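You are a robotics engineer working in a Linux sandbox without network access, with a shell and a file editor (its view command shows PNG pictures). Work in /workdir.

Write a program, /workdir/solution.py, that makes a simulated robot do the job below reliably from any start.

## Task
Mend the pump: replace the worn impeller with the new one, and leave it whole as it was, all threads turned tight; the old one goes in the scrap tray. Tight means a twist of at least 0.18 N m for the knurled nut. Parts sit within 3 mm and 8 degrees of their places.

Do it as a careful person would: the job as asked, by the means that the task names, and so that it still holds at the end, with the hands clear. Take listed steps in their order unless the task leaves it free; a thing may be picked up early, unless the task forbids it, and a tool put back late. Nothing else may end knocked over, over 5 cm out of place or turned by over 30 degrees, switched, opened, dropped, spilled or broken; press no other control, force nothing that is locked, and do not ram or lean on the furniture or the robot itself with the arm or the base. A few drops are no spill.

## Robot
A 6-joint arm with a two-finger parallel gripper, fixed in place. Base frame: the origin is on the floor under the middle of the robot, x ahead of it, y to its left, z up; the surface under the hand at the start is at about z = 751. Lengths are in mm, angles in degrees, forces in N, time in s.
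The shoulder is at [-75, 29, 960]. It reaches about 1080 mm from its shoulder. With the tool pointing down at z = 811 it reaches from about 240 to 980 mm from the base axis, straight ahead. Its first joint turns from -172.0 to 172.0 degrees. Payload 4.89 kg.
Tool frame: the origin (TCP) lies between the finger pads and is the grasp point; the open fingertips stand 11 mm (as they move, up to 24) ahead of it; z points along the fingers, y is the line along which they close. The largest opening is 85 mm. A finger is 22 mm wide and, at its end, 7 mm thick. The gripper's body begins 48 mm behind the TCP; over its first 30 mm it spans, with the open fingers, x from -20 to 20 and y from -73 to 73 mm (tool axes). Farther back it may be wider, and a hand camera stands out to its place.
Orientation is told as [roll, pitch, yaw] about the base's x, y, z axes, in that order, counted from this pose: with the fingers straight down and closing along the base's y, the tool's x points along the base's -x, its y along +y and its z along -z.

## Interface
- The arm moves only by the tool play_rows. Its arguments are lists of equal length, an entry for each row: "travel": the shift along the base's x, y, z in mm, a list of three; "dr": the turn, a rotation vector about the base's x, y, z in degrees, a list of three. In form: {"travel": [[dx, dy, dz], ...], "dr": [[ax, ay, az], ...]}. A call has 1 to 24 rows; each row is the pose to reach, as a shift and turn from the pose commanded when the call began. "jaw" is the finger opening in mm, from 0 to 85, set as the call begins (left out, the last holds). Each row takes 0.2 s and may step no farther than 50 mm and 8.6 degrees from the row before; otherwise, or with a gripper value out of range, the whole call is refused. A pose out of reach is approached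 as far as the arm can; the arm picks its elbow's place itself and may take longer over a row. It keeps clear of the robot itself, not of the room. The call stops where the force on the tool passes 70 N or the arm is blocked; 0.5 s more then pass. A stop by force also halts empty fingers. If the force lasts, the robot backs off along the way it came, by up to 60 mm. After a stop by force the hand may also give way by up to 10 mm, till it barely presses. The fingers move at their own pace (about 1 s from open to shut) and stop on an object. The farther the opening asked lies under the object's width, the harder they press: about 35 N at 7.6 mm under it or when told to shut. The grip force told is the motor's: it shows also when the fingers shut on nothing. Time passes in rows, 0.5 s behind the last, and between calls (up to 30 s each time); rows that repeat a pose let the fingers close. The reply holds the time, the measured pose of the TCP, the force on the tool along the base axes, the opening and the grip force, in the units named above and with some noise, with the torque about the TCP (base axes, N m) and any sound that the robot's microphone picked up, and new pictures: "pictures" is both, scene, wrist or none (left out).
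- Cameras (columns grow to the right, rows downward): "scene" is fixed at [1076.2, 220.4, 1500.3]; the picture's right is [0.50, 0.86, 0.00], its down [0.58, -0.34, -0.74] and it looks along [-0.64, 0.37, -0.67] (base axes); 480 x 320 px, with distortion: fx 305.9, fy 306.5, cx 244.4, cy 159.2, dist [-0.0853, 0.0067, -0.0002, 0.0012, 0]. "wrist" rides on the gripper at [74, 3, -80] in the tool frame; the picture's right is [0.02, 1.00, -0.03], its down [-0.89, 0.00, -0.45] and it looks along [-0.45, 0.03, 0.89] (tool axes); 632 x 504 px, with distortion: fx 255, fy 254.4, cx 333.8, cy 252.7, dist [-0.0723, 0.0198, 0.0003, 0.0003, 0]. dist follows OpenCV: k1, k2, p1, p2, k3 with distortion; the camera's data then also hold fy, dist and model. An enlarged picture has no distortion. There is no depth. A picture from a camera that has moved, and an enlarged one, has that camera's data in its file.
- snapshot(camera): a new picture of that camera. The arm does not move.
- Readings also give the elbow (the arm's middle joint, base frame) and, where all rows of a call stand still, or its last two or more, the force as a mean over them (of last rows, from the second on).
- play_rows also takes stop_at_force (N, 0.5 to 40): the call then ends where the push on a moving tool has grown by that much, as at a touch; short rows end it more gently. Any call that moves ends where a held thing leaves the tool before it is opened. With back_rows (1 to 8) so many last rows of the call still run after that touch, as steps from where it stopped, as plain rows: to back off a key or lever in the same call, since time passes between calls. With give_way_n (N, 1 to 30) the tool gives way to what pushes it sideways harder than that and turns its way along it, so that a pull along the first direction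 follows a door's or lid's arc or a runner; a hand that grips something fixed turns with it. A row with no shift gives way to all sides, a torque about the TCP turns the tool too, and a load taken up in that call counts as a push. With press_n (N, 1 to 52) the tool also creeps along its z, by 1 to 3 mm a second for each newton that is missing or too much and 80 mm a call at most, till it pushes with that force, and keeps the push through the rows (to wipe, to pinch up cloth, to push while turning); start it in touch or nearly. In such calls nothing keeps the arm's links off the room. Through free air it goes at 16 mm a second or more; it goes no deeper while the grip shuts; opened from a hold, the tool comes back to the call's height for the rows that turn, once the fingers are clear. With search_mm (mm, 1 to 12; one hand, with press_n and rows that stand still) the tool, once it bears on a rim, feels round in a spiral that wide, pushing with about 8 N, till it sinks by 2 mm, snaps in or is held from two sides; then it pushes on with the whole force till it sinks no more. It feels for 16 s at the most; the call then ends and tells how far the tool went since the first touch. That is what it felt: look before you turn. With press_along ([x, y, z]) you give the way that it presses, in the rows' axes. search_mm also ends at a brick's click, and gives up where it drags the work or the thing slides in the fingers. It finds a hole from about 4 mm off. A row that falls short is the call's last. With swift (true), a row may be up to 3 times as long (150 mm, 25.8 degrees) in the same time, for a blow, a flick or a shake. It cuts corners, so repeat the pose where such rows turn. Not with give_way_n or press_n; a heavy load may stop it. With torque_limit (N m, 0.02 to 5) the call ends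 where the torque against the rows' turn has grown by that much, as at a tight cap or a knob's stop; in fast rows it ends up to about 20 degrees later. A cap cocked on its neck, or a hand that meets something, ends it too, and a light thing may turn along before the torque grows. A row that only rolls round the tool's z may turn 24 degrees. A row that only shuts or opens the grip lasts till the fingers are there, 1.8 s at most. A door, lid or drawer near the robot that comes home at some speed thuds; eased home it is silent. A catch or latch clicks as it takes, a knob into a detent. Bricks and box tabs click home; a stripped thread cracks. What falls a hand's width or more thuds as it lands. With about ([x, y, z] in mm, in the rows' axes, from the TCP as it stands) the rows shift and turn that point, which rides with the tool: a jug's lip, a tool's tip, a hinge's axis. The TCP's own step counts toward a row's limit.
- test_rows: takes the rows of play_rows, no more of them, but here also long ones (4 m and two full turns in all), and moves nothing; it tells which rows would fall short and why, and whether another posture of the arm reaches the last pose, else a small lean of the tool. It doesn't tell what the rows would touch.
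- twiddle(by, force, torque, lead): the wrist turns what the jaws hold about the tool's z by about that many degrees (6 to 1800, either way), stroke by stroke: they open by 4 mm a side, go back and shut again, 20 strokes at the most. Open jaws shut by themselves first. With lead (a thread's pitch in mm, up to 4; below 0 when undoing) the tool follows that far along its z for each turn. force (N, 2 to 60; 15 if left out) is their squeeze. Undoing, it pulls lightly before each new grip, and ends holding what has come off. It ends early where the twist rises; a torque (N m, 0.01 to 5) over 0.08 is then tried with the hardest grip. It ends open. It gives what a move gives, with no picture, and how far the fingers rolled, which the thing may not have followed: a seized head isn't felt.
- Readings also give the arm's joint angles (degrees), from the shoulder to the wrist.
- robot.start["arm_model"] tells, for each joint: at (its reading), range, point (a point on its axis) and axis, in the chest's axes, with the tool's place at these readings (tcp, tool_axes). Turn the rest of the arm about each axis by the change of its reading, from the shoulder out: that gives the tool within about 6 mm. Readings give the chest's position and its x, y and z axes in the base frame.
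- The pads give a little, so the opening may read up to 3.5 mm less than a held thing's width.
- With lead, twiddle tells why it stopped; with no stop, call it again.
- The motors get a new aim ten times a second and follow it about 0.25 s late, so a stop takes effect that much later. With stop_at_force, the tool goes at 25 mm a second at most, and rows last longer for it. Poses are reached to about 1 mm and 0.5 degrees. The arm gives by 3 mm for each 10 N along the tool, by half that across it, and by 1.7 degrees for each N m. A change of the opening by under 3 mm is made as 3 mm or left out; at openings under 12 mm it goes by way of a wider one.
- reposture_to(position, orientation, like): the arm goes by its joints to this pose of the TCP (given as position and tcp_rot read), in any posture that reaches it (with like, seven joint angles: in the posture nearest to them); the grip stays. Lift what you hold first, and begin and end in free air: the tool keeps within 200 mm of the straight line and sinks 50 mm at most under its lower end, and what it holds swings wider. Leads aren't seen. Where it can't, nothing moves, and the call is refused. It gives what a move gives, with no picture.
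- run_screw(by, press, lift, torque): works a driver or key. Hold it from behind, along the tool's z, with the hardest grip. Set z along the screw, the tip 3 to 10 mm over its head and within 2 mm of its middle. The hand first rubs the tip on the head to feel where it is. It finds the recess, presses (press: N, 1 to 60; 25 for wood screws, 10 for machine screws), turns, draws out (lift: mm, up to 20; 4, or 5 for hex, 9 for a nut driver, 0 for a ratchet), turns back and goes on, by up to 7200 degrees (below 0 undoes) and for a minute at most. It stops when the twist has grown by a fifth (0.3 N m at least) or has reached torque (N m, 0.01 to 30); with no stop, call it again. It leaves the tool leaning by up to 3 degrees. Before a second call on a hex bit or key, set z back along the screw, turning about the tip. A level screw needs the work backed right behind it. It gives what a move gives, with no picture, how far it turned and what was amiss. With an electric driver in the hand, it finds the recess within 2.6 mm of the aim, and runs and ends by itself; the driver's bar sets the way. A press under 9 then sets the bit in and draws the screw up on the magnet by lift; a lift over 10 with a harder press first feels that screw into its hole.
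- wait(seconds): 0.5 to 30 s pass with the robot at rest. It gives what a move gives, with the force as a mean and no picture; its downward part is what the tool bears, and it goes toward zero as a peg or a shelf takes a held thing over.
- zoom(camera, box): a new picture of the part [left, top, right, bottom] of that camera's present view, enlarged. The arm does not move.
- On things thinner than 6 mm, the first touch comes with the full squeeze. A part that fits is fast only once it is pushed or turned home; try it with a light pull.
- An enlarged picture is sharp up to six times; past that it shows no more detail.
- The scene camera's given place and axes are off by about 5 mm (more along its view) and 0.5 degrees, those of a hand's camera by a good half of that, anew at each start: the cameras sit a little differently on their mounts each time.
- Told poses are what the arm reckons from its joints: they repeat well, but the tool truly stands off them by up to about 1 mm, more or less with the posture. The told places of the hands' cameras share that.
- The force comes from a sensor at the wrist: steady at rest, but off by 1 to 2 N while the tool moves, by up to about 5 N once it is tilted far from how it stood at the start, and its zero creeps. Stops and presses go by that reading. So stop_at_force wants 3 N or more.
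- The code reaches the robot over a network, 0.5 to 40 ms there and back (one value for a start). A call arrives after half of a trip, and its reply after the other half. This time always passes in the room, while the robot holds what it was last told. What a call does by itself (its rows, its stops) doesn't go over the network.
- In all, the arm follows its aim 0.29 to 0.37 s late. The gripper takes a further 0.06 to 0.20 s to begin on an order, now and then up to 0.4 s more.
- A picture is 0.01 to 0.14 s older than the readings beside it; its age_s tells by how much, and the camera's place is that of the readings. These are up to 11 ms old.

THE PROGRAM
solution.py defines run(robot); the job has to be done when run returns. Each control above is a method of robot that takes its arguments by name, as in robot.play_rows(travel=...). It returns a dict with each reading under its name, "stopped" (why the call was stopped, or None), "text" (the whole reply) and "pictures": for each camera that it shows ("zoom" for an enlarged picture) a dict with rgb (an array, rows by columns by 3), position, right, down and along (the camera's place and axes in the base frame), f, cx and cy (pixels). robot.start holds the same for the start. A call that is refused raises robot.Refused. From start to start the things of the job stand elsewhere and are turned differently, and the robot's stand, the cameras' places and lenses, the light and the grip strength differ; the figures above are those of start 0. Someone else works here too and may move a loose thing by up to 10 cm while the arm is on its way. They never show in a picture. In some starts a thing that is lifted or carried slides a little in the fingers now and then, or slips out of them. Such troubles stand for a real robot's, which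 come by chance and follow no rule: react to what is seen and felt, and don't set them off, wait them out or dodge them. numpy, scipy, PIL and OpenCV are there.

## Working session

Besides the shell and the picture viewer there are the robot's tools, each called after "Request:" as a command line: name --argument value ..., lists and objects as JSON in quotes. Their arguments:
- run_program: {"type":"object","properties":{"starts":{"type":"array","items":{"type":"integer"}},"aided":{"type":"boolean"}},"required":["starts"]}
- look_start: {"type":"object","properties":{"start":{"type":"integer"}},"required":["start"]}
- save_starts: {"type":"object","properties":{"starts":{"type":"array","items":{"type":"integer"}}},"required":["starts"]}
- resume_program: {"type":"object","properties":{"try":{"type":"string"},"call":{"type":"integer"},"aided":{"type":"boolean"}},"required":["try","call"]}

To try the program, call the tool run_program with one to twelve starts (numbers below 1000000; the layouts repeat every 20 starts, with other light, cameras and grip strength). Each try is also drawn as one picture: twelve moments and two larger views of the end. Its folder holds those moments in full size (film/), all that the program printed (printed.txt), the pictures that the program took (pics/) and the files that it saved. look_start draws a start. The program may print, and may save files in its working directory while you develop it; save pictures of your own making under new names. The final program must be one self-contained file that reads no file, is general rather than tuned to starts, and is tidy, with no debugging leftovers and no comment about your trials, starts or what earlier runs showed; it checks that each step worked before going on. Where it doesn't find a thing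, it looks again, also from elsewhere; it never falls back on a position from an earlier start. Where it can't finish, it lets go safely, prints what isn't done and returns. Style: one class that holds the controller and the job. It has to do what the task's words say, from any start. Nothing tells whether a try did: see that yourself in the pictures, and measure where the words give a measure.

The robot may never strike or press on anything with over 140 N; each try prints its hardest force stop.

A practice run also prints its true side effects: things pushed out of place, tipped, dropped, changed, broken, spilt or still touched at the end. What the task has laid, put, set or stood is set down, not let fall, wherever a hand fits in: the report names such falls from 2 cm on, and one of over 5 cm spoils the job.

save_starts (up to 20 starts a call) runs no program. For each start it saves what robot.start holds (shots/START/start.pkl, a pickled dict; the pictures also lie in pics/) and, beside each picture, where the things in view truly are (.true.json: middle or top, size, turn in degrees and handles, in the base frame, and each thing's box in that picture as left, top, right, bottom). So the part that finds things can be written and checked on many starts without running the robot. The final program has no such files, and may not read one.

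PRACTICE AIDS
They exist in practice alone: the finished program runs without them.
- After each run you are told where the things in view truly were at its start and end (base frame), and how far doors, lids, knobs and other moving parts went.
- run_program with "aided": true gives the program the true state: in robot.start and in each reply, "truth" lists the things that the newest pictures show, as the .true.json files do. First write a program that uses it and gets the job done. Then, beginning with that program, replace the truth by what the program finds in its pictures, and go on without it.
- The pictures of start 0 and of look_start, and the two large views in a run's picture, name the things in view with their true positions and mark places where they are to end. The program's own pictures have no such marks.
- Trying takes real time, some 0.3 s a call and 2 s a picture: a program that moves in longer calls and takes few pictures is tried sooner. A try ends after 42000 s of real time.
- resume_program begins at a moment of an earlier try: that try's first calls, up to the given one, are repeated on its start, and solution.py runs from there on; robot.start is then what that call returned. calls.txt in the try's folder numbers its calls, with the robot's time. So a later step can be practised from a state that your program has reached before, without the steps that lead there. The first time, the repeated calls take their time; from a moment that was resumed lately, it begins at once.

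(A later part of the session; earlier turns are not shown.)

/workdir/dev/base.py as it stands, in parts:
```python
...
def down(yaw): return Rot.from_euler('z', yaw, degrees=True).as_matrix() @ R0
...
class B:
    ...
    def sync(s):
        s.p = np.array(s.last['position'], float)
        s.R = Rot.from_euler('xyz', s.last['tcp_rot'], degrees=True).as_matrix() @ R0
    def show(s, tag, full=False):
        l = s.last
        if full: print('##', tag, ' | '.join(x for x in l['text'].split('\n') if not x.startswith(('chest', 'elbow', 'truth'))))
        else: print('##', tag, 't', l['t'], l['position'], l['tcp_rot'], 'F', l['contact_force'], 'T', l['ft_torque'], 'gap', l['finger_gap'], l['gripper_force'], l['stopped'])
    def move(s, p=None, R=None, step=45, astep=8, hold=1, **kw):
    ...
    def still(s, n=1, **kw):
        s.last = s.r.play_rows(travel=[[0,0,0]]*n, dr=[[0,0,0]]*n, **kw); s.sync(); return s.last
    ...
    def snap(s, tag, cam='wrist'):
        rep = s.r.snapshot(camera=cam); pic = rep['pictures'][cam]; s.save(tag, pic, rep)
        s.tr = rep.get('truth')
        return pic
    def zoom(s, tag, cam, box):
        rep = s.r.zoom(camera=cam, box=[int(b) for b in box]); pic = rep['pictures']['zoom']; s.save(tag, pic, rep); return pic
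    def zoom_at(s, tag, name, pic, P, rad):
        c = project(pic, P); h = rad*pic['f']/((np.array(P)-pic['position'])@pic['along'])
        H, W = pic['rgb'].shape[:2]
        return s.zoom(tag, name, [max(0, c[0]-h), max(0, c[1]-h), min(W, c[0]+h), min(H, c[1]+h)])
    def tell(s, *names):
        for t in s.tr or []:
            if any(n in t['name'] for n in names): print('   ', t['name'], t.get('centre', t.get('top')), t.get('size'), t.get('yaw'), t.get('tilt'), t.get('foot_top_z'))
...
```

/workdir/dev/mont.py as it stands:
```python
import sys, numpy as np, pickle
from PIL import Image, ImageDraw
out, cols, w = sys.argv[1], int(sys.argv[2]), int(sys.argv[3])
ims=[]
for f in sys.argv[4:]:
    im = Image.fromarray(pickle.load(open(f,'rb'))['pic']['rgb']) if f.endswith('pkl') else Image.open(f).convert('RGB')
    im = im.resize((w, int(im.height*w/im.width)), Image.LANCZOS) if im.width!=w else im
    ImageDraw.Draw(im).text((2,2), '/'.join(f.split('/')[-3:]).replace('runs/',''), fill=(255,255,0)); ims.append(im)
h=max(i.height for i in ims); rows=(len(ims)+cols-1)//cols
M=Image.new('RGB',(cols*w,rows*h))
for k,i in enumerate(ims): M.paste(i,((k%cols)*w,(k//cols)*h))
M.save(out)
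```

```bash
cd /workdir; R=runs/004_start0; head -26 $R/printed.txt; python3 dev/mont.py pics/m.png 3 632 $R/wend.pkl $R/s2.pkl $R/z2.pkl
```

```text
## at nut t: 9.4 | position: [622.2, 573.0, 901.9] | tcp_rot: [0.3, 0.3, -100.2] | contact_force: [-0.4, 0.0, 0.1] | ft_torque: [0.03, -0.05, 0.01] | finger_gap: 40.1 | gripper_force: 0.0 | joint angles: [35.9, 47.2, 0.0, 58.3, 106.0, 90.0, 136.1] | joints allow a turn about the tool's z of: [40.0, -310.0]
## shut t 10.8 [622.6, 572.8, 902.1] [0.3, 0.3, -100.2] F [0.5, -0.2, 0.1] T [-0.01, -0.01, 0.03] gap 23.9 28.2 None
## turn t 13.8 [622.9, 572.7, 902.9] [0.4, 0.1, -177.8] F [2.3, -1.2, 0.5] T [0.01, 0.04, -0.02] gap 23.9 27.9 None
## pull t 15.0 [622.9, 572.7, 903.0] [0.4, 0.1, -178.0] F [0.3, -0.8, -4.7] T [0.07, 0.01, 0.04] gap 23.9 28.2 None
    knurled nut [623.0, 573.0, 884.0] [26.0, 26.0, 16.0] -110.0 0 [876.0, 892.0]
## back t 20.0 [623.1, 572.8, 903.3] [0.1, 0.0, -100.2] F [-0.1, -0.1, 0.3] T [0.01, -0.01, -0.01] gap 35.9 0.0 None
## shut t 21.2 [622.7, 572.9, 903.4] [0.1, 0.0, -100.2] F [-0.3, -0.5, 0.2] T [0.06, 0.01, -0.02] gap 25.3 32.2 None
## turn t 24.2 [623.0, 573.0, 903.9] [0.2, 0.2, -178.0] F [3.1, -1.8, 0.0] T [-0.02, -0.12, -0.04] gap 25.3 31.7 None
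## pull t 25.4 [623.0, 573.0, 903.9] [0.3, 0.2, -178.0] F [0.3, -0.5, -2.7] T [0.0, -0.03, 0.02] gap 25.3 31.4 None
    knurled nut [623.0, 573.0, 885.0] [26.0, 26.0, 16.0] 172.0 0 [877.0, 893.0]
## back t 30.3 [622.7, 573.4, 903.8] [0.3, 0.0, -100.1] F [-0.4, -0.8, 0.2] T [0.12, -0.05, 0.0] gap 36.5 0.1 None
## shut t 31.5 [622.7, 573.5, 904.0] [0.3, 0.0, -100.2] F [-0.5, -0.3, 0.6] T [0.09, -0.06, 0.0] gap 25.6 32.8 None
## turn t 34.5 [623.1, 573.0, 904.8] [0.4, 0.1, -177.8] F [2.4, -0.3, -0.1] T [0.04, -0.05, -0.03] gap 25.6 32.3 None
## pull t 35.7 [623.0, 573.0, 904.8] [0.6, 0.2, -177.7] F [2.5, -0.2, -2.1] T [-0.01, -0.07, -0.02] gap 25.6 32.6 None
    knurled nut [623.0, 573.0, 885.0] [26.0, 26.0, 16.0] 94.0 0 [877.0, 894.0]
## back t 40.5 [622.7, 573.2, 904.8] [0.3, 0.0, -100.1] F [0.0, -0.2, 0.1] T [0.05, -0.01, -0.01] gap 35.5 0.1 None
## shut t 41.6 [622.6, 573.3, 904.8] [0.3, 0.0, -100.1] F [-0.5, -0.1, 0.4] T [0.05, 0.0, -0.03] gap 24.9 32.4 None
## turn t 44.6 [623.0, 573.2, 905.3] [0.3, 0.0, -177.9] F [-0.1, 0.0, 0.6] T [0.07, -0.09, -0.03] gap 24.9 31.8 None
## pull t 45.8 [623.0, 573.2, 905.3] [0.3, 0.0, -178.0] F [-0.5, 0.0, -2.7] T [0.03, -0.09, 0.02] gap 24.9 31.7 None
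    knurled nut [623.0, 574.0, 886.0] [26.0, 26.0, 16.0] 17.0 0 [878.0, 894.0]
## back t 50.6 [623.1, 573.6, 904.9] [0.3, 0.1, -100.0] F [-0.4, -0.1, 0.0] T [0.04, -0.05, 0.0] gap 35.9 0.0 None
## shut t 51.8 [622.7, 573.7, 904.9] [0.3, 0.1, -100.0] F [-1.9, 0.5, 0.4] T [0.04, 0.02, -0.02] gap 23.9 28.4 None
## turn t 54.8 [623.3, 573.3, 905.7] [0.4, 0.2, -177.6] F [1.9, -0.8, 0.5] T [0.07, -0.05, -0.03] gap 23.9 28.7 None
## pull t 56.0 [623.2, 573.3, 905.7] [0.4, 0.2, -177.6] F [2.4, -0.7, -3.2] T [0.09, -0.09, -0.04] gap 23.9 28.3 None
    knurled nut [623.0, 574.0, 887.0] [26.0, 26.0, 16.0] -66.0 0 [879.0, 895.0]
## back t 61.1 [622.6, 573.8, 906.4] [0.3, 0.0, -100.2] F [-0.6, -0.3, 0.6] T [0.07, -0.08, 0.0] gap 35.9 0.1 None
```

View /workdir/pics/m.png

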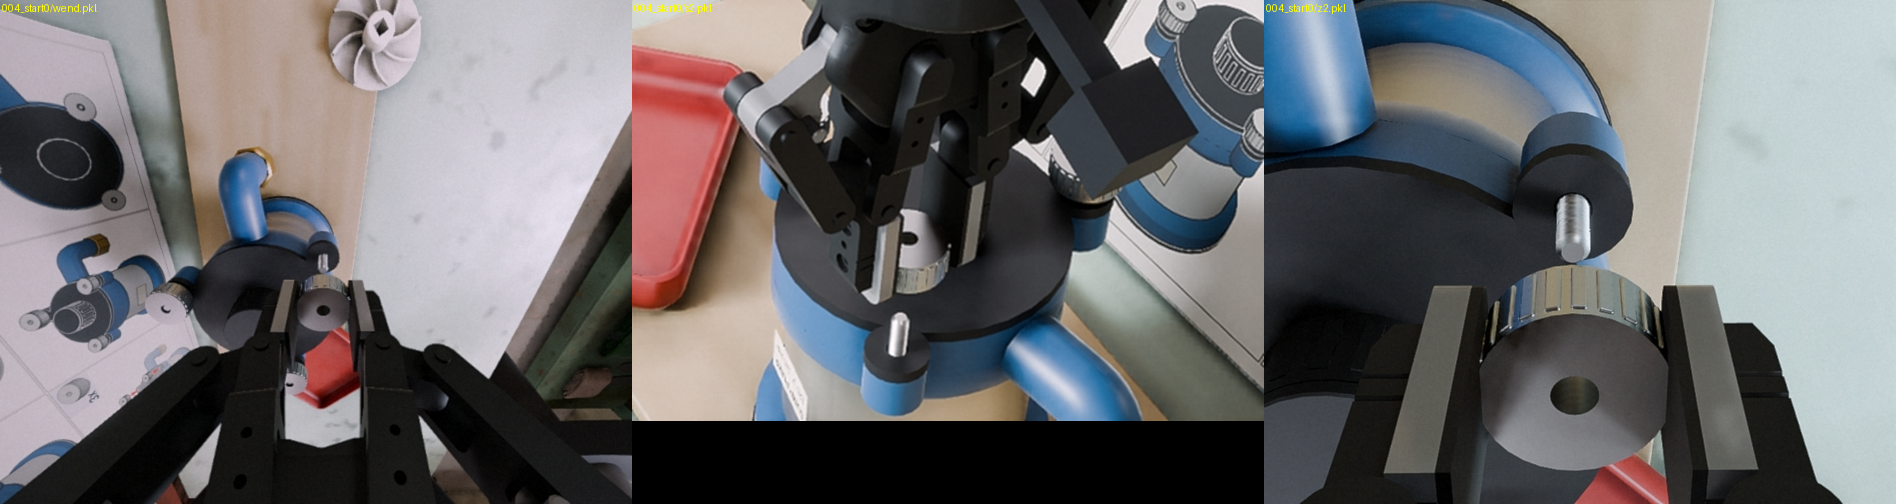

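```bash
cd /workdir; cat >> dev/base.py <<'EOF'
    def rows(s, travel, dr=None, **kw):
        s.last = s.r.play_rows(travel=[list(map(float,t)) for t in travel], dr=[list(map(float,t)) for t in dr] if dr is not None else [[0,0,0]]*len(travel), **kw); s.sync(); return s.last
    def roll_to(s, j7, dz=0, **kw):
        a = s.last['joint angles'][6]-j7; n = int(np.ceil(abs(a)/23.5))
        ax = -s.R[:,2]
        return s.rows([[0,0,dz*(i+1)/n] for i in range(n)], [[0,0,a*(i+1)/n] for i in range(n)], **kw)
    def yaw(s): return s.last['tcp_rot'][2]
    def unscrew(b, xy, z):
        b.move([xy[0], xy[1], 950], down(b.yaw()), jaw=38); b.roll_to(160)
        b.move([xy[0], xy[1], z], down(b.yaw()), step=15)
        for k in range(12):
            b.still(1, jaw=15); b.show('shut')
            b.roll_to(-160, 0.89)
            if k > 3:
                b.rows([[0,0,2.5]]*3); b.show('pull')
                if b.last['mean force'][2] > -2.5: break
                b.rows([[0,0,-2.5]])
            b.still(1, jaw=36); b.roll_to(160)
        b.move(b.p+[0,0,25], step=5); b.move(b.p+[0,0,30]); b.roll_to(-20)
    def park(b, xy, z, jaw):
        b.move([xy[0], xy[1], 970], down(60)); b.move([xy[0], xy[1], z+12]); b.move([xy[0], xy[1], z-10], step=2, stop_at_force=4); b.show('down')
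        b.still(1, jaw=jaw); b.move(b.p+[0,0,60]); b.snap('parked%d' % xy[0]); b.tell('nut', 'cover', 'worn'); b.move([xy[0], xy[1], 970])
EOF
cat dev/base.py > solution.py; cat >> solution.py <<'EOF'
def run(robot):
    b = B(robot)
    b.move(b.p+[0,0,30]); b.roll_to(-20)
    b.park([620, 450], 778, 45)
    b.unscrew([521, 596], 903); b.park([560, 450], 778, 45)
    b.unscrew([591.3, 673], 902); b.park([590, 400], 778, 45)
    c = np.array([578.4, 614.2, 880])
    b.move([c[0]+20, c[1]+35, 990], down(60), jaw=85)
    w = b.snap('c0'); b.zoom_at('c0z', 'wrist', w, c, 80)
    b.move([c[0], c[1], 950], down(77), jaw=55)
    b.move([c[0], c[1], 903], step=10); b.still(1, jaw=20); b.show('knob')
    b.snap('c1'); b.zoom('c1z', 'wrist', [200, 180, 450, 400])
    b.move(b.p+[0,0,30], step=2, stop_at_force=20); b.show('lift'); b.still(3); b.show('w', True)
    b.move(b.p+[0,0,35]);  b.snap('c2'); b.tell('cover', 'worn'); b.zoom('c2s', 'scene', [240, 135, 330, 205])
    b.park([440, 400], 785, 60)
    b.move([c[0]+20, c[1]+35, 970], down(60), jaw=85)
    w = b.snap('i0'); b.tell('worn'); b.zoom_at('i0z', 'wrist', w, c-[0,0,15], 75); b.zoom('i0s', 'scene', [245, 150, 320, 200])
EOF
```

```text
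(no output)
```

Request:
resume_program --try "004_start0" --call 63 --aided true

```text
start 0: the program ran to its end; ended at 313 s after 127 calls; force stops 0; side effects: none; picture: runs/005_start0/film.png
truly, at the start (base frame, mm): new impeller middle [770.0, 536.0, 774.0], turned 128.0 degrees; intake cover middle [581.0, 623.0, 884.0], turned -13.0 degrees; knurled nut middle [592.0, 673.0, 883.0], turned 173.0 degrees; knurled nut middle [521.0, 596.0, 883.0], turned 60.0 degrees; knurled nut middle [623.0, 573.0, 883.0], turned -31.0 degrees; scrap top [392.0, 569.0, 763.0], turned 46.0 degrees
truly, at the end (base frame, mm): new impeller middle [770.0, 537.0, 774.0], turned 128.0 degrees; intake cover middle [445.0, 409.0, 765.0], turned -27.0 degrees; knurled nut middle [590.0, 400.0, 759.0], turned 37.0 degrees; knurled nut middle [560.0, 451.0, 759.0], turned -8.0 degrees; knurled nut middle [620.0, 452.0, 759.0], turned -63.0 degrees; worn impeller middle [578.0, 615.0, 867.0], turned -13.0 degrees; scrap top [392.0, 569.0, 763.0], turned 46.0 degrees; spare sump pump middle [599.0, 618.0, 825.0], turned -13.0 degrees; pump work board middle [568.0, 623.0, 755.0], turned -2.0 degrees; sump pump leaflet middle [546.0, 846.0, 884.0], turned 2.0 degrees; scrap tray middle [392.0, 569.0, 770.0], turned 46.0 degrees
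, -0.3, -117.5] F [-0.7, 0.7, 0.8] T [-0.03, 0.0, -0.02] gap 23.9 28.1 None
## pull t 262.5 [591.3, 673.0, 908.1] [0.1, -0.3, -157.3] F [-0.3, 0.1, -5.0] T [-0.04, -0.01, 0.01] gap 23.9 28.1 None
## shut t 269.1 [591.5, 672.9, 908.5] [-0.2, -0.1, -117.2] F [-0.9, 0.7, 0.4] T [0.0, 0.01, -0.01] gap 23.9 27.3 None
## pull t 273.8 [591.8, 672.7, 910.8] [0.2, -0.2, -157.3] F [-0.3, 0.6, 0.0] T [-0.07, -0.02, -0.01] gap 23.9 27.8 None
## down t 284.6 [589.9, 399.9, 779.1] [0.0, 0.0, 59.8] F [-0.5, -0.2, 1.0] T [0.03, -0.04, 0.0] gap 23.9 27.7 stopped in row 9: the force on the tool changed by as much as was asked; the commanded pose now lies on the row's line, as far along as the tool got
    intake cover [580.0, 624.0, 884.0] [126.0, 123.0, 29.0] -13.0 0 [869.0, 898.0]
    knurled nut [590.0, 400.0, 759.0] [26.0, 26.0, 16.0] 37.0 0 [751.0, 767.0]
    knurled nut [560.0, 451.0, 759.0] [26.0, 26.0, 16.0] -8.0 0 [751.0, 767.0]
    knurled nut [620.0, 452.0, 759.0] [26.0, 26.0, 16.0] -63.0 0 [751.0, 767.0]
## knob t 294.9 [579.1, 614.6, 903.0] [0.2, 0.0, 77.1] F [0.1, 0.4, 0.9] T [-0.03, 0.03, -0.01] gap 42.0 34.6 None
## lift t 298.8 [579.3, 614.9, 932.6] [0.2, 0.0, 77.1] F [-0.3, 0.6, -0.4] T [-0.08, -0.03, -0.02] gap 42.0 34.8 None
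## w t: 300.0 | position: [579.3, 614.9, 932.5] | tcp_rot: [0.2, 0.0, 77.1] | contact_force: [-0.4, 0.7, -0.6] | mean force: [-0.46, 0.54, -0.47] | ft_torque: [-0.09, -0.05, -0.01] | finger_gap: 42.0 | gripper_force: 35.1 | joint angles: [40.2, 46.7, 0.0, 54.5, 101.1, 89.9, -36.9] | joints allow a turn about the tool's z of: [210.0, -130.0]
    intake cover [581.0, 624.0, 948.0] [126.0, 123.0, 29.0] -13.0 0 [934.0, 963.0]
    worn impeller [578.0, 615.0, 867.0] [76.0, 76.0, 29.0] -13.0 0 [852.0, 881.0]
## down t 306.8 [440.4, 400.2, 785.5] [0.0, -0.1, 60.1] F [-0.2, 0.5, 0.5] T [0.0, -0.03, -0.01] gap 42.0 34.9 stopped in row 9: the force on the tool changed by as much as was asked; the commanded pose now lies on the row's line, as far along as the tool got
    intake cover [445.0, 409.0, 765.0] [126.0, 123.0, 29.0] -27.0 0 [751.0, 780.0]
    knurled nut [590.0, 400.0, 759.0] [26.0, 26.0, 16.0] 37.0 0 [751.0, 767.0]
    knurled nut [560.0, 451.0, 759.0] [26.0, 26.0, 16.0] -8.0 0 [751.0, 767.0]
    knurled nut [620.0, 452.0, 759.0] [26.0, 26.0, 16.0] -63.0 0 [751.0, 767.0]
    worn impeller [578.0, 615.0, 867.0] [76.0, 76.0, 29.0] -13.0 0 [852.0, 881.0]
    worn impeller [578.0, 615.0, 867.0] [76.0, 76.0, 29.0] -13.0 0 [852.0, 881.0]
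```

```bash
cd /workdir; R=runs/005_start0; grep -c shut $R/printed.txt; grep -E 'pull|shut' $R/printed.txt | cut -c1-130 | awk '{print $2,$7,$12,$13,$14,$20,$21}' | tr '\n' ';'; tail -2 $R/calls.txt; python3 dev/mont.py pics/m.png 3 632 $R/c0z.pkl $R/c1z.pkl $R/c2s.pkl $R/parked590.pkl $R/i0z.pkl $R/i0s.pkl
```

```text
15
shut 902.7] [0.6, 0.4, 0.7] 25.6 33.8;shut 903.9] [1.7, -0.8, 0.8] 25.6 34.2;shut 905.0] [-0.3, 0.3, 0.6] 25.3 34.1;shut 905.9] [-0.4, -0.4, 0.7] 24.9 30.4;shut 906.8] [-0.7, 0.8, 0.9] 23.9 28.8;pull 907.6] [-0.1, 0.5, -5.0] 23.9 28.9;shut 907.6] [-1.2, 0.4, 0.8] 23.9 27.8;pull 908.7] [-0.3, 0.5, -5.1] 23.9 28.0;shut 908.4] [-0.5, 0.3, 0.3] 23.9 34.2;pull 911.8] [-0.7, 0.0, -0.3] 23.9 34.5;shut 901.8] [0.2, 0.4, 1.2] 23.9 28.7;shut 902.5] [-0.1, -0.1, 0.6] 23.9 28.3;shut 903.7] [-0.2, -0.6, 0.9] 23.9 27.9;shut 904.6] [-0.3, 0.4, 0.9] 23.9 28.3;shut 905.1] [0.0, 0.1, 1.0] 23.9 28.3;pull 906.0] [-1.0, 0.1, -7.5] 23.9 34.1;shut 906.4] [0.6, 0.3, 0.9] 23.9 28.4;pull 907.3] [-0.6, 0.1, -4.7] 23.9 28.2;shut 907.2] [-0.7, 0.7, 0.8] 23.9 28.1;pull 908.1] [-0.3, 0.1, -5.0] 23.9 28.1;shut 908.5] [-0.9, 0.7, 0.4] 23.9 27.3;pull 910.8] [-0.3, 0.6, 0.0] 23.9 27.8;189 312.9 s zoom
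190 312.9 s zoom
```

View /workdir/pics/m.png

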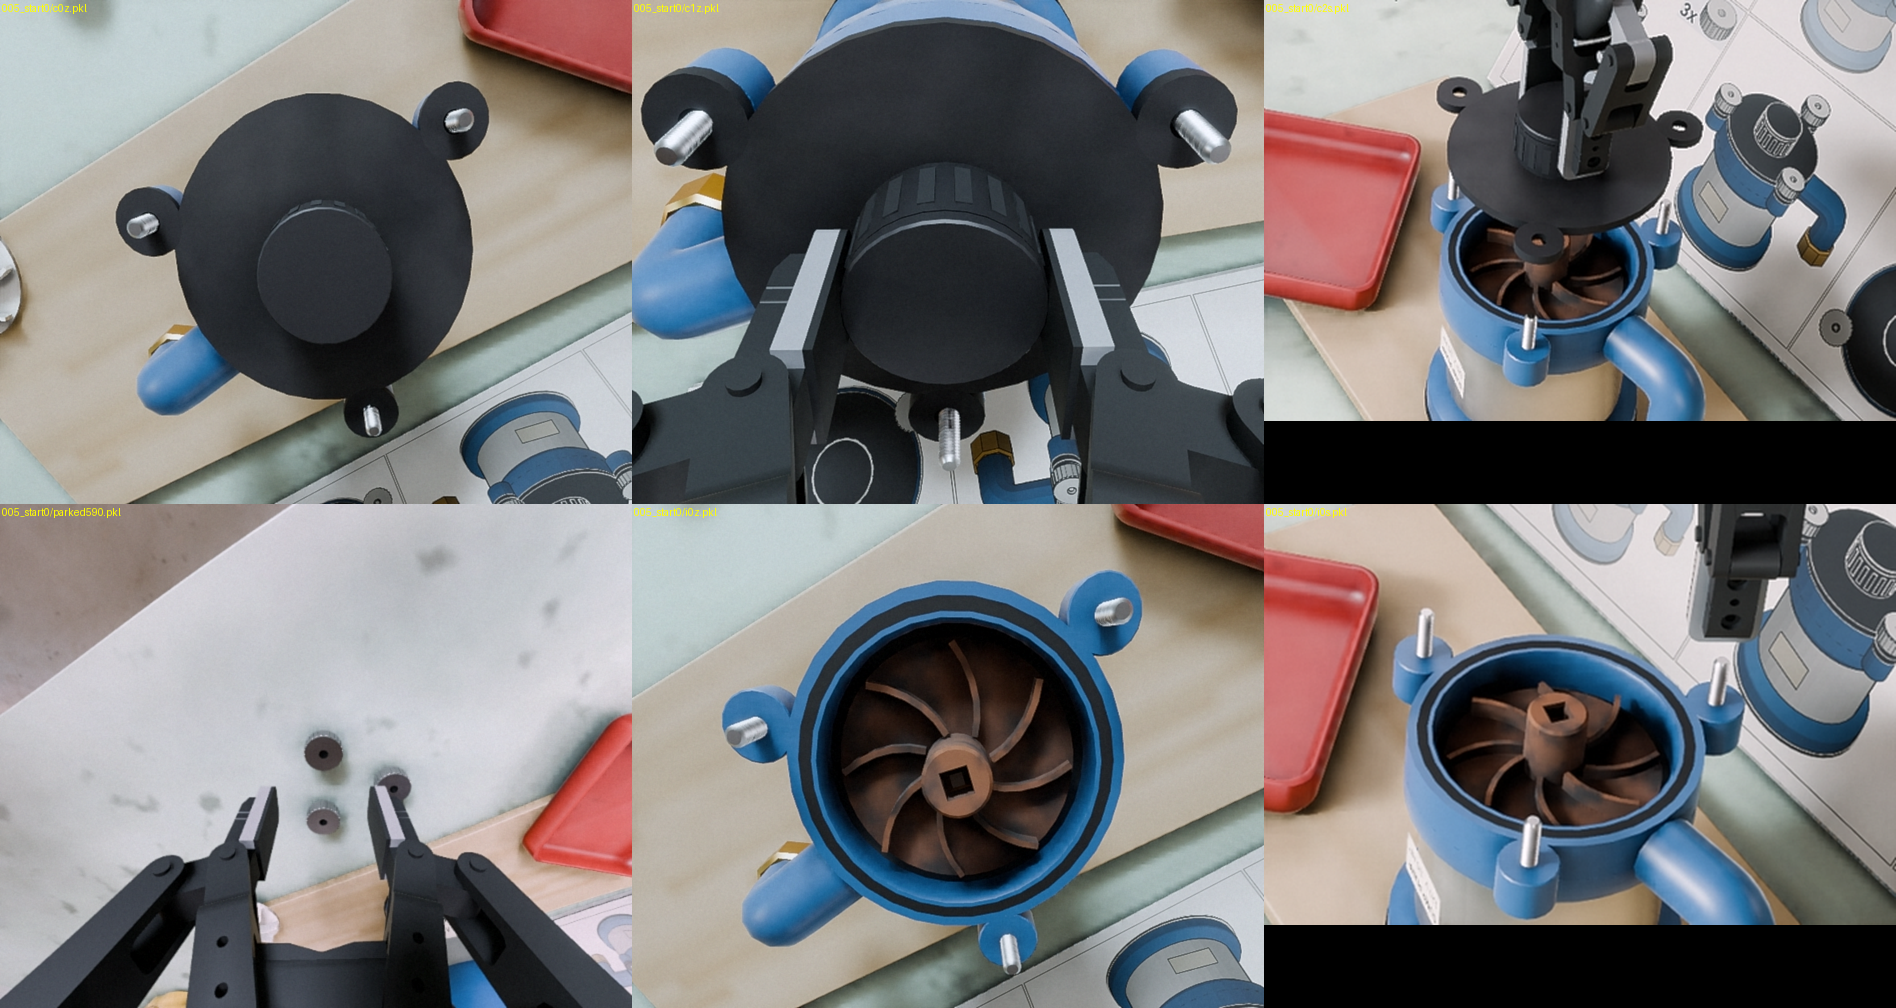

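```bash
cd /workdir; cat dev/base.py > solution.py; cat >> solution.py <<'EOF'
def run(robot):
    b = B(robot)
    c = np.array([578.3, 614.6, 880])
    b.move([c[0], c[1], 930], down(77), jaw=34)
    w = b.snap('a0'); b.zoom_at('a0z', 'wrist', w, c, 45)
    b.move([c[0], c[1], 893], step=5, stop_at_force=5); b.show('at'); b.still(1, jaw=0); b.show('hub')
    w = b.snap('a1'); b.zoom_at('a1z', 'wrist', w, c, 45)
    for i in range(8):
        b.rows([[0,0,3]]*3); b.show('pull')
    b.move(b.p+[0,0,50]);  w = b.snap('a2'); b.tell('worn', 'spare'); b.zoom('a2s', 'scene', [240, 135, 330, 205])
    b.park([392, 569], 804, 36)
    b.move([c[0]+20, c[1]+35, 940], down(60), jaw=85)
    w = b.snap('i0'); b.zoom_at('i0z', 'wrist', w, c-[0,0,15], 35); b.zoom('i0s', 'scene', [245, 150, 320, 200])
    n = np.array([770, 536.5, 788])
    b.move([n[0], n[1], 950], down(128), jaw=34); b.move([n[0], n[1], 840])
    w = b.snap('n0'); b.zoom_at('n0z', 'wrist', w, n, 45)
    b.move([n[0], n[1], 800.5], step=5, stop_at_force=5); b.show('at'); b.still(1, jaw=0); b.show('hub')
    b.move([n[0], n[1], 960]); w = b.snap('n1'); b.tell('new'); b.show('up'); b.zoom_at('n1z', 'wrist', w, b.p-[0,0,20], 45)
    b.move([c[0], c[1], 960], down(-13)); b.move([c[0], c[1], 925], down(-13)); w = b.snap('n2'); b.tell('new'); b.show('over')
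    b.move([c[0], c[1], 888], down(-13), step=2, stop_at_force=6); b.show('in', True)
    w = b.snap('n3'); b.tell('new')
EOF
```

```text
(no output)
```

Request:
resume_program --try "005_start0" --call 190 --aided true

```text
start 0: the program ran to its end; ended at 358 s after 43 calls; force stops 0; side effects: sp impeller is still touched; picture: runs/006_start0/film.png
truly, at the start (base frame, mm): new impeller middle [770.0, 536.0, 774.0], turned 128.0 degrees; intake cover middle [581.0, 623.0, 884.0], turned -13.0 degrees; knurled nut middle [592.0, 673.0, 883.0], turned 173.0 degrees; knurled nut middle [521.0, 596.0, 883.0], turned 60.0 degrees; knurled nut middle [623.0, 573.0, 883.0], turned -31.0 degrees; scrap top [392.0, 569.0, 763.0], turned 46.0 degrees
truly, at the end (base frame, mm): new impeller middle [579.0, 615.0, 881.0], turned -14.0 degrees; intake cover middle [445.0, 409.0, 765.0], turned -30.0 degrees; knurled nut middle [590.0, 400.0, 759.0], turned 37.0 degrees; knurled nut middle [560.0, 451.0, 759.0], turned -8.0 degrees; knurled nut middle [620.0, 452.0, 759.0], turned -63.0 degrees; worn impeller middle [392.0, 569.0, 778.0], turned -30.0 degrees; scrap top [392.0, 569.0, 763.0], turned 46.0 degrees; spare sump pump middle [599.0, 618.0, 825.0], turned -13.0 degrees; pump work board middle [568.0, 623.0, 755.0], turned -2.0 degrees; sump pump leaflet middle [546.0, 846.0, 884.0], turned 2.0 degrees; scrap tray middle [392.0, 569.0, 770.0], turned 46.0 degrees
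## pull t 322.9 [578.5, 615.0, 906.9] [0.1, 0.1, 77.0] F [-0.8, 0.1, -4.9] T [-0.12, -0.04, -0.01] gap 20.3 34.6 None
## pull t 324.1 [578.5, 614.9, 911.3] [0.1, 0.0, 77.0] F [-0.1, 0.5, -0.4] T [-0.07, 0.0, -0.01] gap 20.3 35.0 None
## pull t 325.3 [578.6, 615.0, 914.4] [0.1, 0.0, 77.0] F [-0.4, -0.1, -0.5] T [0.04, -0.04, 0.0] gap 20.3 34.7 None
## pull t 326.5 [578.7, 615.1, 915.4] [0.1, 0.0, 77.0] F [-0.1, -0.1, -0.1] T [0.03, -0.01, -0.01] gap 20.3 34.1 None
## pull t 327.7 [578.6, 615.3, 918.2] [0.1, 0.0, 77.0] F [-0.5, 0.0, -0.1] T [0.01, -0.06, -0.01] gap 20.3 34.7 None
    worn impeller [578.0, 615.0, 941.0] [76.0, 76.0, 29.0] -13.0 0 [926.0, 955.0]
    spare sump pump [599.0, 618.0, 825.0] [164.0, 126.0, 130.0] -13.0 0 [760.0, 889.0]
## down t 334.4 [391.9, 569.4, 804.1] [-0.1, 0.0, 59.8] F [-0.5, 0.1, 0.7] T [-0.01, -0.05, 0.0] gap 20.3 35.0 stopped in row 8: the force on the tool changed by as much as was asked; the commanded pose now lies on the row's line, as far along as the tool got
    intake cover [445.0, 409.0, 765.0] [126.0, 123.0, 29.0] -30.0 0 [751.0, 780.0]
    knurled nut [560.0, 451.0, 759.0] [26.0, 26.0, 16.0] -8.0 0 [751.0, 767.0]
    knurled nut [620.0, 452.0, 759.0] [26.0, 26.0, 16.0] -63.0 0 [751.0, 767.0]
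    worn impeller [392.0, 569.0, 778.0] [76.0, 76.0, 29.0] -30.0 0 [763.0, 792.0]
## at t 346.5 [769.8, 536.2, 800.4] [0.0, -0.3, 128.0] F [0.0, 0.5, 0.4] T [-0.05, 0.01, 0.0] gap 34.4 0.0 None
## hub t 347.9 [769.8, 536.2, 800.5] [0.0, -0.3, 128.0] F [0.0, 0.4, 0.7] T [-0.03, 0.01, 0.0] gap 20.3 35.5 None
    new impeller [770.0, 537.0, 933.0] [76.0, 76.0, 29.0] 128.0 0 [919.0, 948.0]
## up t 349.5 [770.1, 536.5, 960.1] [0.0, -0.3, 128.0] F [0.2, 0.1, 0.2] T [-0.01, 0.03, -0.02] gap 20.3 34.8 None
    new impeller [578.0, 615.0, 897.0] [76.0, 76.0, 29.0] -13.0 0 [883.0, 912.0]
## over t 354.9 [577.9, 614.5, 924.1] [-0.1, -0.1, -12.8] F [-0.1, -0.3, -0.3] T [0.06, -0.01, 0.01] gap 20.3 34.9 None
## in t: 357.9 | position: [578.7, 614.0, 907.3] | tcp_rot: [0.1, 0.4, -13.3] | contact_force: [0.1, 0.5, 0.8] | ft_torque: [-0.02, -0.02, 0.02] | finger_gap: 20.3 | gripper_force: 35.2 | joint angles: [40.1, 47.5, 0.0, 56.9, 104.3, 89.6, 53.4] | joints allow a turn about the tool's z of: [120.0, -220.0] | stopped in row 12: the force on the tool changed by as much as was asked; the commanded pose now lies on the row's line, as far along as the tool got
    new impeller [579.0, 615.0, 881.0] [76.0, 76.0, 29.0] -14.0 1 [866.0, 895.0]
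```

```bash
cd /workdir; R=runs/006_start0; head -6 $R/printed.txt; tail -2 $R/calls.txt; python3 dev/mont.py pics/m.png 3 632 $R/a0z.pkl $R/a1z.pkl $R/i0z.pkl $R/i0s.pkl $R/n1z.pkl $R/n2.pkl
```

```text
## at t 316.9 [578.4, 615.1, 892.7] [0.1, 0.0, 77.0] F [-0.4, 0.4, 0.6] T [-0.04, -0.06, -0.01] gap 34.4 0.1 None
## hub t 318.1 [578.5, 615.0, 892.9] [0.1, 0.0, 77.0] F [0.1, 0.4, 0.7] T [-0.06, -0.08, -0.01] gap 20.3 34.4 None
## pull t 319.4 [578.5, 615.0, 892.9] [0.1, 0.0, 77.0] F [-0.3, -0.1, -7.3] T [0.0, -0.08, -0.02] gap 20.3 34.4 None
## pull t 320.6 [578.5, 615.0, 894.7] [0.2, 0.1, 77.0] F [-0.8, -0.4, -11.9] T [-0.01, -0.03, -0.01] gap 20.3 35.1 None
## pull t 321.8 [578.7, 615.2, 901.0] [0.2, 0.1, 77.0] F [-0.3, -0.2, -11.9] T [0.0, -0.02, -0.01] gap 20.3 34.8 None
## pull t 322.9 [578.5, 615.0, 906.9] [0.1, 0.1, 77.0] F [-0.8, 0.1, -4.9] T [-0.12, -0.04, -0.01] gap 20.3 34.6 None
232 357.9 s play_rows
233 357.9 s snapshot
```

View /workdir/pics/m.png

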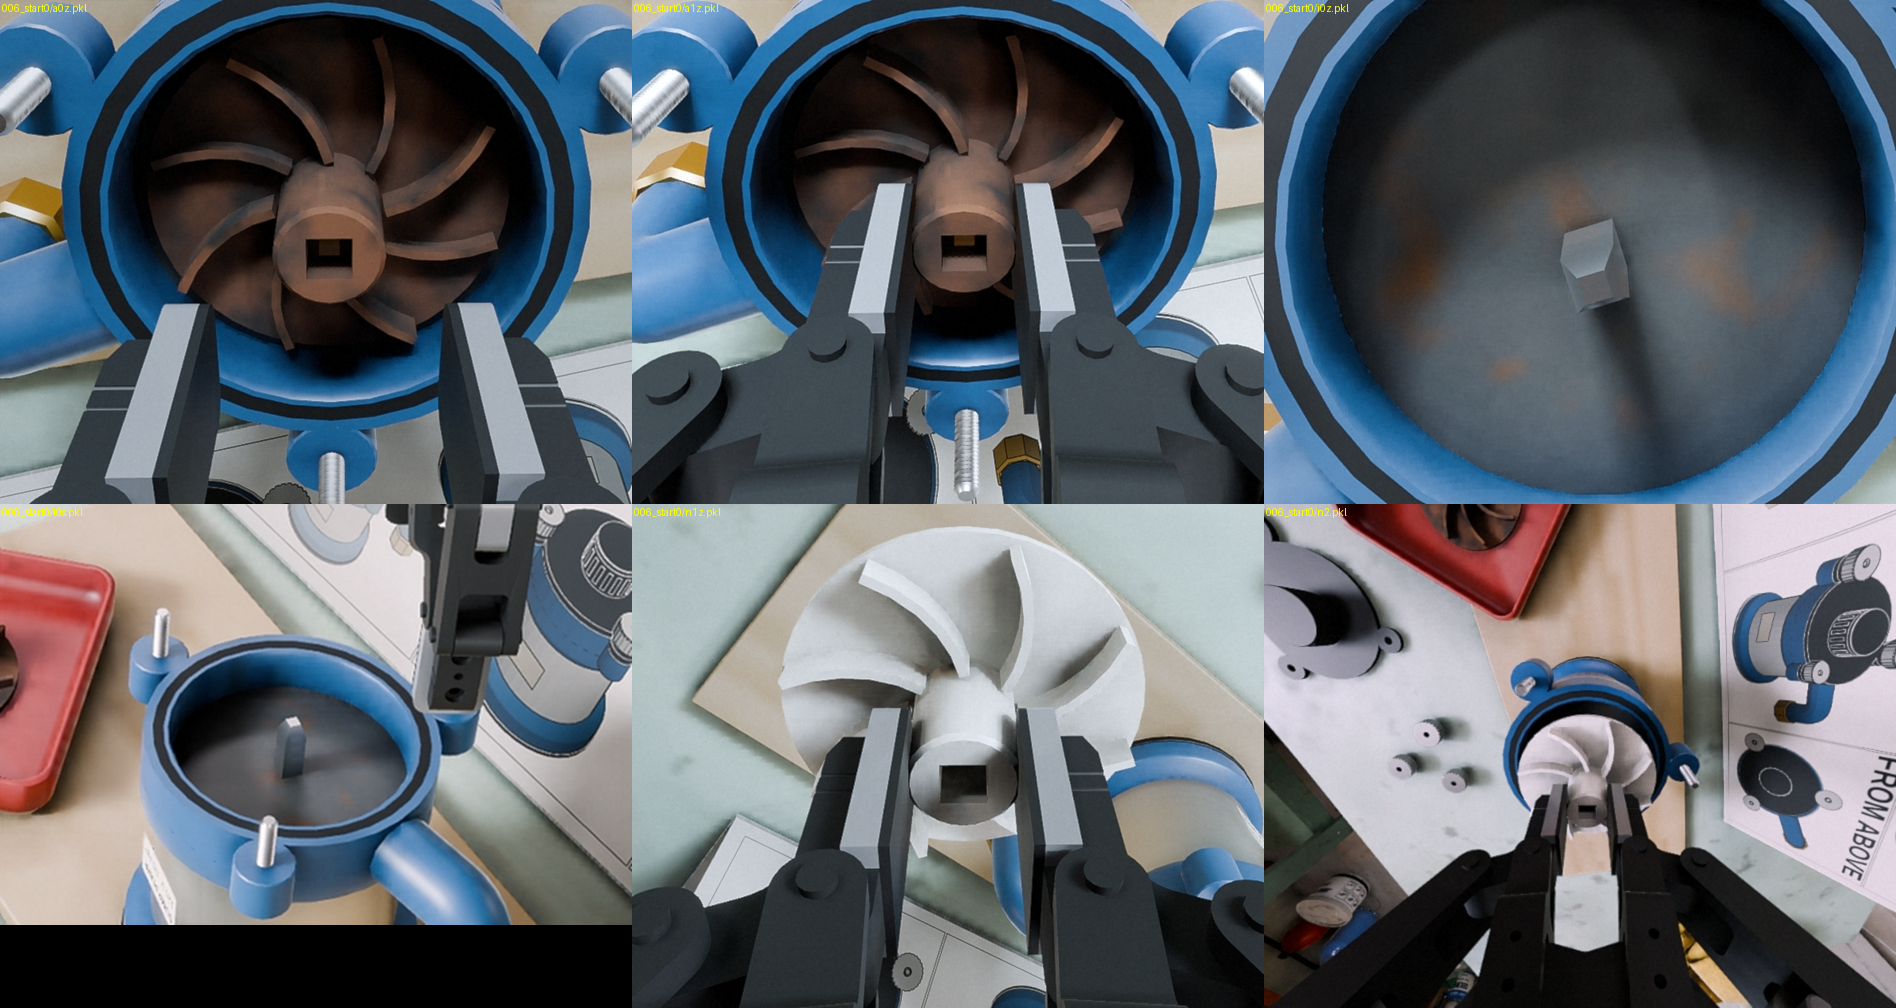

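```bash
cd /workdir; cat dev/base.py > solution.py; cat >> solution.py <<'EOF'
def run(robot):
    b = B(robot)
    c = np.array([578.3, 614.6, 880])
    for i in range(9):
        b.rows([[0,0,-2.5]]*3); b.show('push')
        if b.last['mean force'][2] > 40: break
    b.still(10, press_n=35); b.show('press', True)
    b.snap('n4'); b.tell('new')
    b.still(1, jaw=34); b.show('open'); b.move([c[0], c[1], 970]); b.snap('n5'); b.tell('new', 'spare')
    b.move([440.4, 400.2, 970], down(60), jaw=60); b.move([440.4, 400.2, 786]); b.still(1, jaw=20); b.show('knob')
    b.move([440.4, 400.2, 970]); b.move([c[0], c[1], 970], down(77)); b.move([c[0], c[1], 930], down(77)); b.snap('c0'); b.tell('cover'); b.zoom('c0z', 'wrist', [180, 170, 470, 420])
    b.move([c[0], c[1], 895], down(77), step=2, stop_at_force=6); b.show('cover'); b.snap('c1'); b.tell('cover')
    b.still(1, jaw=56); b.move([c[0], c[1], 970]); b.snap('c2'); b.tell('cover')
    b.move([620, 451.5, 970], down(60), jaw=40); b.move([620, 451.5, 778]); b.still(1, jaw=15); b.show('nut')
    b.move([620, 451.5, 950]); b.move([622.8, 573.3, 950]); b.roll_to(-160); b.move([622.8, 573.3, 922], down(b.yaw())); b.show('over')
    b.move([622.8, 573.3, 900], step=1.5, stop_at_force=4); b.show('touch'); b.snap('t0'); b.tell('nut')
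    for k in range(10):
        b.roll_to(160, -0.89, torque_limit=0.12, **(dict(press_n=4) if k == 0 else {})); b.show('turn', True)
        b.snap('t1'); b.tr = [t for t in b.tr if 'nut' in t['name'] and t['centre'][2] > 810]; b.tell('nut')
        if b.last['stopped']: break
        b.still(1, jaw=36); b.roll_to(-160); b.still(1, jaw=15); b.show('shut')
EOF
```

```text
(no output)
```

Request:
resume_program --try "006_start0" --call 233 --aided true

```text
start 0: the program ran to its end; ended at 486 s after 78 calls; force stops 0; side effects: sp nut3 is still touched; picture: runs/007_start0/film.png
truly, at the start (base frame, mm): new impeller middle [770.0, 536.0, 774.0], turned 128.0 degrees; intake cover middle [581.0, 623.0, 884.0], turned -13.0 degrees; knurled nut middle [592.0, 673.0, 883.0], turned 173.0 degrees; knurled nut middle [521.0, 596.0, 883.0], turned 60.0 degrees; knurled nut middle [623.0, 573.0, 883.0], turned -31.0 degrees; scrap top [392.0, 569.0, 763.0], turned 46.0 degrees
truly, at the end (base frame, mm): intake cover middle [581.0, 624.0, 884.0], turned -13.0 degrees; knurled nut middle [590.0, 400.0, 759.0], turned 37.0 degrees; knurled nut middle [560.0, 451.0, 759.0], turned -8.0 degrees; knurled nut middle [622.0, 574.0, 882.0], turned 39.0 degrees; worn impeller middle [392.0, 570.0, 778.0], turned -30.0 degrees; scrap top [392.0, 569.0, 763.0], turned 46.0 degrees; spare sump pump middle [599.0, 618.0, 825.0], turned -13.0 degrees; pump work board middle [568.0, 623.0, 755.0], turned -2.0 degrees; scrap tray middle [392.0, 569.0, 770.0], turned 46.0 degrees; sump pump leaflet middle [546.0, 846.0, 884.0], turned 2.0 degrees
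sition: [622.5, 573.2, 902.0] | tcp_rot: [0.0, 0.0, -123.9] | contact_force: [-1.0, -0.2, 0.7] | ft_torque: [0.01, -0.08, 0.03] | finger_gap: 23.9 | gripper_force: 27.3 | joint angles: [36.0, 47.5, 0.0, 57.7, 105.2, 90.0, 159.8] | joints allow a turn about the tool's z of: [10.0, -330.0]
    knurled nut [622.0, 574.0, 885.0] [26.0, 26.0, 16.0] -58.0 0 [877.0, 893.0]
## shut t 455.6 [622.4, 573.4, 902.0] [0.1, -0.1, -164.0] F [0.4, 0.4, 0.6] T [-0.03, 0.07, -0.02] gap 24.9 30.3 None
## turn t: 459.4 | position: [622.3, 573.1, 900.9] | tcp_rot: [0.0, 0.0, -124.2] | contact_force: [-0.8, -0.1, 0.8] | ft_torque: [0.02, -0.05, 0.0] | finger_gap: 23.9 | gripper_force: 34.5 | joint angles: [35.9, 47.6, 0.0, 57.8, 105.3, 90.0, 160.2] | joints allow a turn about the tool's z of: [10.0, -330.0]
    knurled nut [622.0, 574.0, 884.0] [26.0, 26.0, 16.0] -13.0 0 [876.0, 892.0]
## shut t 465.3 [622.4, 573.3, 901.4] [0.0, -0.1, -164.2] F [-0.5, 0.2, 0.4] T [0.02, -0.06, -0.04] gap 24.9 31.1 None
## turn t: 469.1 | position: [622.3, 573.2, 900.2] | tcp_rot: [-0.1, 0.1, -124.1] | contact_force: [-0.8, 0.0, 0.9] | ft_torque: [0.04, -0.06, 0.01] | finger_gap: 23.9 | gripper_force: 28.1 | joint angles: [35.9, 47.5, 0.0, 57.9, 105.6, 89.9, 160.0] | joints allow a turn about the tool's z of: [10.0, -330.0]
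    knurled nut [622.0, 574.0, 883.0] [26.0, 26.0, 16.0] 33.0 0 [875.0, 891.0]
## shut t 474.9 [622.4, 573.5, 900.0] [0.1, 0.1, -163.7] F [-0.4, 0.2, 1.0] T [-0.01, -0.04, -0.01] gap 24.3 29.2 None
## turn t: 478.7 | position: [622.4, 573.4, 899.1] | tcp_rot: [0.0, 0.1, -124.3] | contact_force: [-0.1, -0.1, 0.8] | ft_torque: [0.0, -0.02, 0.02] | finger_gap: 23.9 | gripper_force: 27.3 | joint angles: [36.0, 47.6, 0.0, 58.0, 105.7, 90.0, 160.3] | joints allow a turn about the tool's z of: [10.0, -330.0]
    knurled nut [622.0, 574.0, 882.0] [26.0, 26.0, 16.0] 76.0 0 [874.0, 890.0]
## shut t 484.5 [622.5, 573.6, 899.8] [0.2, 0.0, -163.8] F [0.3, -0.8, 0.8] T [-0.08, -0.02, -0.02] gap 24.9 30.0 None
## turn t: 485.7 | position: [622.6, 573.7, 899.0] | tcp_rot: [0.1, 0.1, 151.9] | contact_force: [-0.7, -0.4, 0.4] | ft_torque: [-0.01, -0.1, -0.12] | finger_gap: 23.6 | gripper_force: 32.2 | joint angles: [36.0, 47.8, 0.0, 57.7, 105.3, 90.1, -115.9] | joints allow a turn about the tool's z of: [290.0, -60.0] | stopped in row 4: the torque grew by the amount asked; the commanded pose is now the measured one
    knurled nut [622.0, 574.0, 882.0] [26.0, 26.0, 16.0] 39.0 0 [874.0, 890.0]
```

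```bash
cd /workdir; R=runs/007_start0; head -36 $R/printed.txt | sed -e 's/| joint angles[^|]*|//; s/joints allow[^|]*//' | cut -c1-330; tail -2 $R/calls.txt; ls runs
```

```text
## push t 359.1 [578.6, 613.9, 907.3] [0.1, 0.2, -13.3] F [1.3, -0.7, 4.2] T [-0.12, -0.06, 0.0] gap 20.3 34.7 None
## push t 360.3 [578.8, 614.3, 905.7] [0.2, 0.3, -13.3] F [-0.2, 0.0, 6.9] T [-0.06, 0.01, -0.01] gap 20.3 35.1 None
## push t 361.5 [578.9, 614.4, 904.7] [0.2, 0.3, -13.3] F [-0.8, -0.7, 10.3] T [-0.1, 0.06, -0.01] gap 20.3 34.4 None
## push t 362.7 [578.8, 614.4, 903.5] [0.2, 0.3, -13.3] F [-2.0, -1.0, 12.0] T [-0.17, -0.01, 0.01] gap 20.3 34.4 None
## push t 363.9 [579.0, 614.4, 902.7] [0.2, 0.3, -13.3] F [-2.2, -1.6, 13.9] T [-0.15, 0.03, 0.02] gap 20.3 35.2 None
## push t 365.0 [579.0, 614.3, 900.0] [0.1, 0.1, -13.3] F [-0.6, -3.2, 14.0] T [-0.09, 0.03, 0.0] gap 20.3 34.9 None
## push t 366.2 [578.9, 614.7, 897.4] [0.2, 0.3, -13.2] F [-2.6, -2.5, 14.1] T [-0.08, 0.04, 0.03] gap 20.3 34.6 None
## push t 367.4 [578.8, 614.3, 894.6] [0.4, 0.2, -13.3] F [-0.7, 0.2, 13.5] T [-0.01, 0.01, 0.0] gap 20.3 35.2 None
## push t 368.6 [579.0, 614.7, 893.4] [0.2, 0.2, -13.3] F [-2.5, -1.2, 15.6] T [-0.17, 0.01, 0.01] gap 20.3 35.4 None
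## press t: 371.2 | position: [579.2, 614.7, 885.4] | tcp_rot: [0.4, -0.1, -13.3] | contact_force: [-1.9, -3.0, 35.4] | mean force: [-1.75, -2.28, 29.64] | ft_torque: [-0.25, 0.15, 0.0] | finger_gap: 20.3 | gripper_force: 35.0  
    new impeller [579.0, 615.0, 866.0] [76.0, 76.0, 29.0] -14.0 0 [852.0, 881.0]
## open t 373.3 [579.2, 614.7, 885.3] [0.2, 0.0, -13.3] F [-0.1, 0.0, 0.6] T [0.02, 0.0, -0.01] gap 34.4 0.1 None
    new impeller [579.0, 616.0, 867.0] [76.0, 76.0, 29.0] -14.0 0 [852.0, 881.0]
    spare sump pump [599.0, 618.0, 825.0] [164.0, 126.0, 130.0] -13.0 0 [760.0, 889.0]
## knob t 380.3 [440.4, 400.6, 786.3] [-0.1, 0.2, 60.3] F [-0.5, 0.4, 0.7] T [-0.06, -0.08, 0.0] gap 42.0 34.6 None
    intake cover [581.0, 624.0, 910.0] [126.0, 123.0, 29.0] -13.0 0 [895.0, 925.0]
## cover t 388.9 [578.7, 614.6, 904.2] [0.0, -0.1, 77.3] F [-0.3, 0.2, 1.5] T [-0.06, -0.07, 0.0] gap 42.0 35.1 stopped in row 16: the force on the tool changed by as much as was asked; the commanded pose now lies on the row's line, as far along as the tool got
    intake cover [580.0, 624.0, 884.0] [126.0, 123.0, 29.0] -13.0 0 [869.0, 898.0]
    intake cover [581.0, 624.0, 884.0] [126.0, 123.0, 29.0] -13.0 0 [869.0, 898.0]
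## nut t 396.1 [619.2, 451.9, 778.1] [0.1, 0.0, 60.1] F [-0.3, 0.2, 0.8] T [-0.04, -0.05, 0.0] gap 25.3 31.0 None
## over t 403.5 [622.7, 573.4, 922.3] [0.1, 0.0, -164.2] F [-0.6, -0.1, 0.4] T [0.03, -0.08, 0.0] gap 25.3 30.4 None
## touch t 406.4 [622.0, 573.6, 908.3] [0.0, 0.0, -164.3] F [-0.1, 0.8, 0.0] T [0.01, 0.05, -0.05] gap 24.9 30.3 stopped in row 12: the force on the tool changed by as much as was asked; the commanded pose now lies on the row's line, as far along as the tool got
    knurled nut [590.0, 400.0, 759.0] [26.0, 26.0, 16.0] 37.0 0 [751.0, 767.0]
    knurled nut [560.0, 451.0, 759.0] [26.0, 26.0, 16.0] -8.0 0 [751.0, 767.0]
    knurled nut [623.0, 574.0, 889.0] [26.0, 26.0, 16.0] 76.0 0 [881.0, 897.0]
## turn t: 410.9 | position: [622.3, 573.3, 907.3] | tcp_rot: [0.1, 0.1, -123.7] | contact_force: [0.1, 0.1, 3.5] | ft_torque: [-0.04, 0.05, 0.01] | finger_gap: 23.9 | gripper_force: 34.5  
    knurled nut [623.0, 574.0, 888.0] [26.0, 26.0, 16.0] 123.0 0 [880.0, 896.0]
## shut t 416.9 [622.9, 573.7, 906.0] [0.0, 0.3, -163.9] F [-0.2, 1.2, 1.6] T [0.04, 0.0, -0.03] gap 24.3 28.9 None
## turn t: 421.2 | position: [622.7, 573.8, 905.5] | tcp_rot: [-0.1, 0.1, -124.2] | contact_force: [-0.1, 0.0, 1.1] | ft_torque: [0.06, -0.04, 0.03] | finger_gap: 23.9 | gripper_force: 28.1  
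    knurled nut [623.0, 574.0, 887.0] [26.0, 26.0, 16.0] 168.0 0 [879.0, 895.0]
## shut t 427.0 [622.4, 573.6, 904.7] [0.3, 0.1, -163.9] F [0.6, -0.1, 0.9] T [-0.06, 0.06, -0.03] gap 24.9 29.4 None
## turn t: 430.4 | position: [622.3, 573.6, 903.6] | tcp_rot: [-0.1, 0.1, -124.1] | contact_force: [-0.5, 0.0, 0.8] | ft_torque: [-0.04, 0.02, 0.01] | finger_gap: 23.9 | gripper_force: 34.4  
    knurled nut [623.0, 574.0, 887.0] [26.0, 26.0, 16.0] -148.0 0 [878.0, 895.0]
## shut t 436.2 [622.0, 573.6, 903.6] [-0.2, 0.4, -163.9] F [0.1, 0.6, 1.0] T [0.0, 0.03, -0.04] gap 24.9 29.7 None
## turn t: 440.4 | position: [622.4, 573.2, 902.5] | tcp_rot: [0.0, 0.0, -124.1] | contact_force: [-0.9, 0.2, 0.9] | ft_torque: [-0.04, -0.03, 0.01] | finger_gap: 23.9 | gripper_force: 28.3  
    knurled nut [623.0, 574.0, 886.0] [26.0, 26.0, 16.0] -104.0 0 [878.0, 894.0]
310 485.7 s play_rows
311 485.7 s snapshot
002_start0
003_start0
004_start0
005_start0
006_start0
007_start0
```

```bash
cd /workdir; cat dev/base.py > solution.py; cat >> solution.py <<'EOF'
def run(robot):
    b = B(robot)
    def tq(tag):
        v = []
        for i in range(4):
            b.last = robot.wait(seconds=0.5); v.append(b.last['ft_torque'][2])
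        print(tag, 'yaw', b.last['tcp_rot'][2], 'T', v, 'F', b.last['contact_force'], b.last['gripper_force'], [k for k in b.last if 'sound' in k])
    tq('start'); print(b.last['text'][:400])
    b.still(1, jaw=36); tq('open')
    b.still(1, jaw=0); tq('shut')
    for i in range(16):
        r = b.rows([[0,0,0]], [[0,0,-3]]); tq('step %d %s' % (i, [ (k, r[k]) for k in r if 'sound' in k or 'hear' in k]))
        if i % 4 == 3:
            b.snap('t1'); b.tr = [t for t in b.tr if t['name'] != 'scrap' and t['centre'][2] > 810]; b.tell('nut', 'spare')
    b.still(1, jaw=36); tq('open')
EOF
```

```text
(no output)
```

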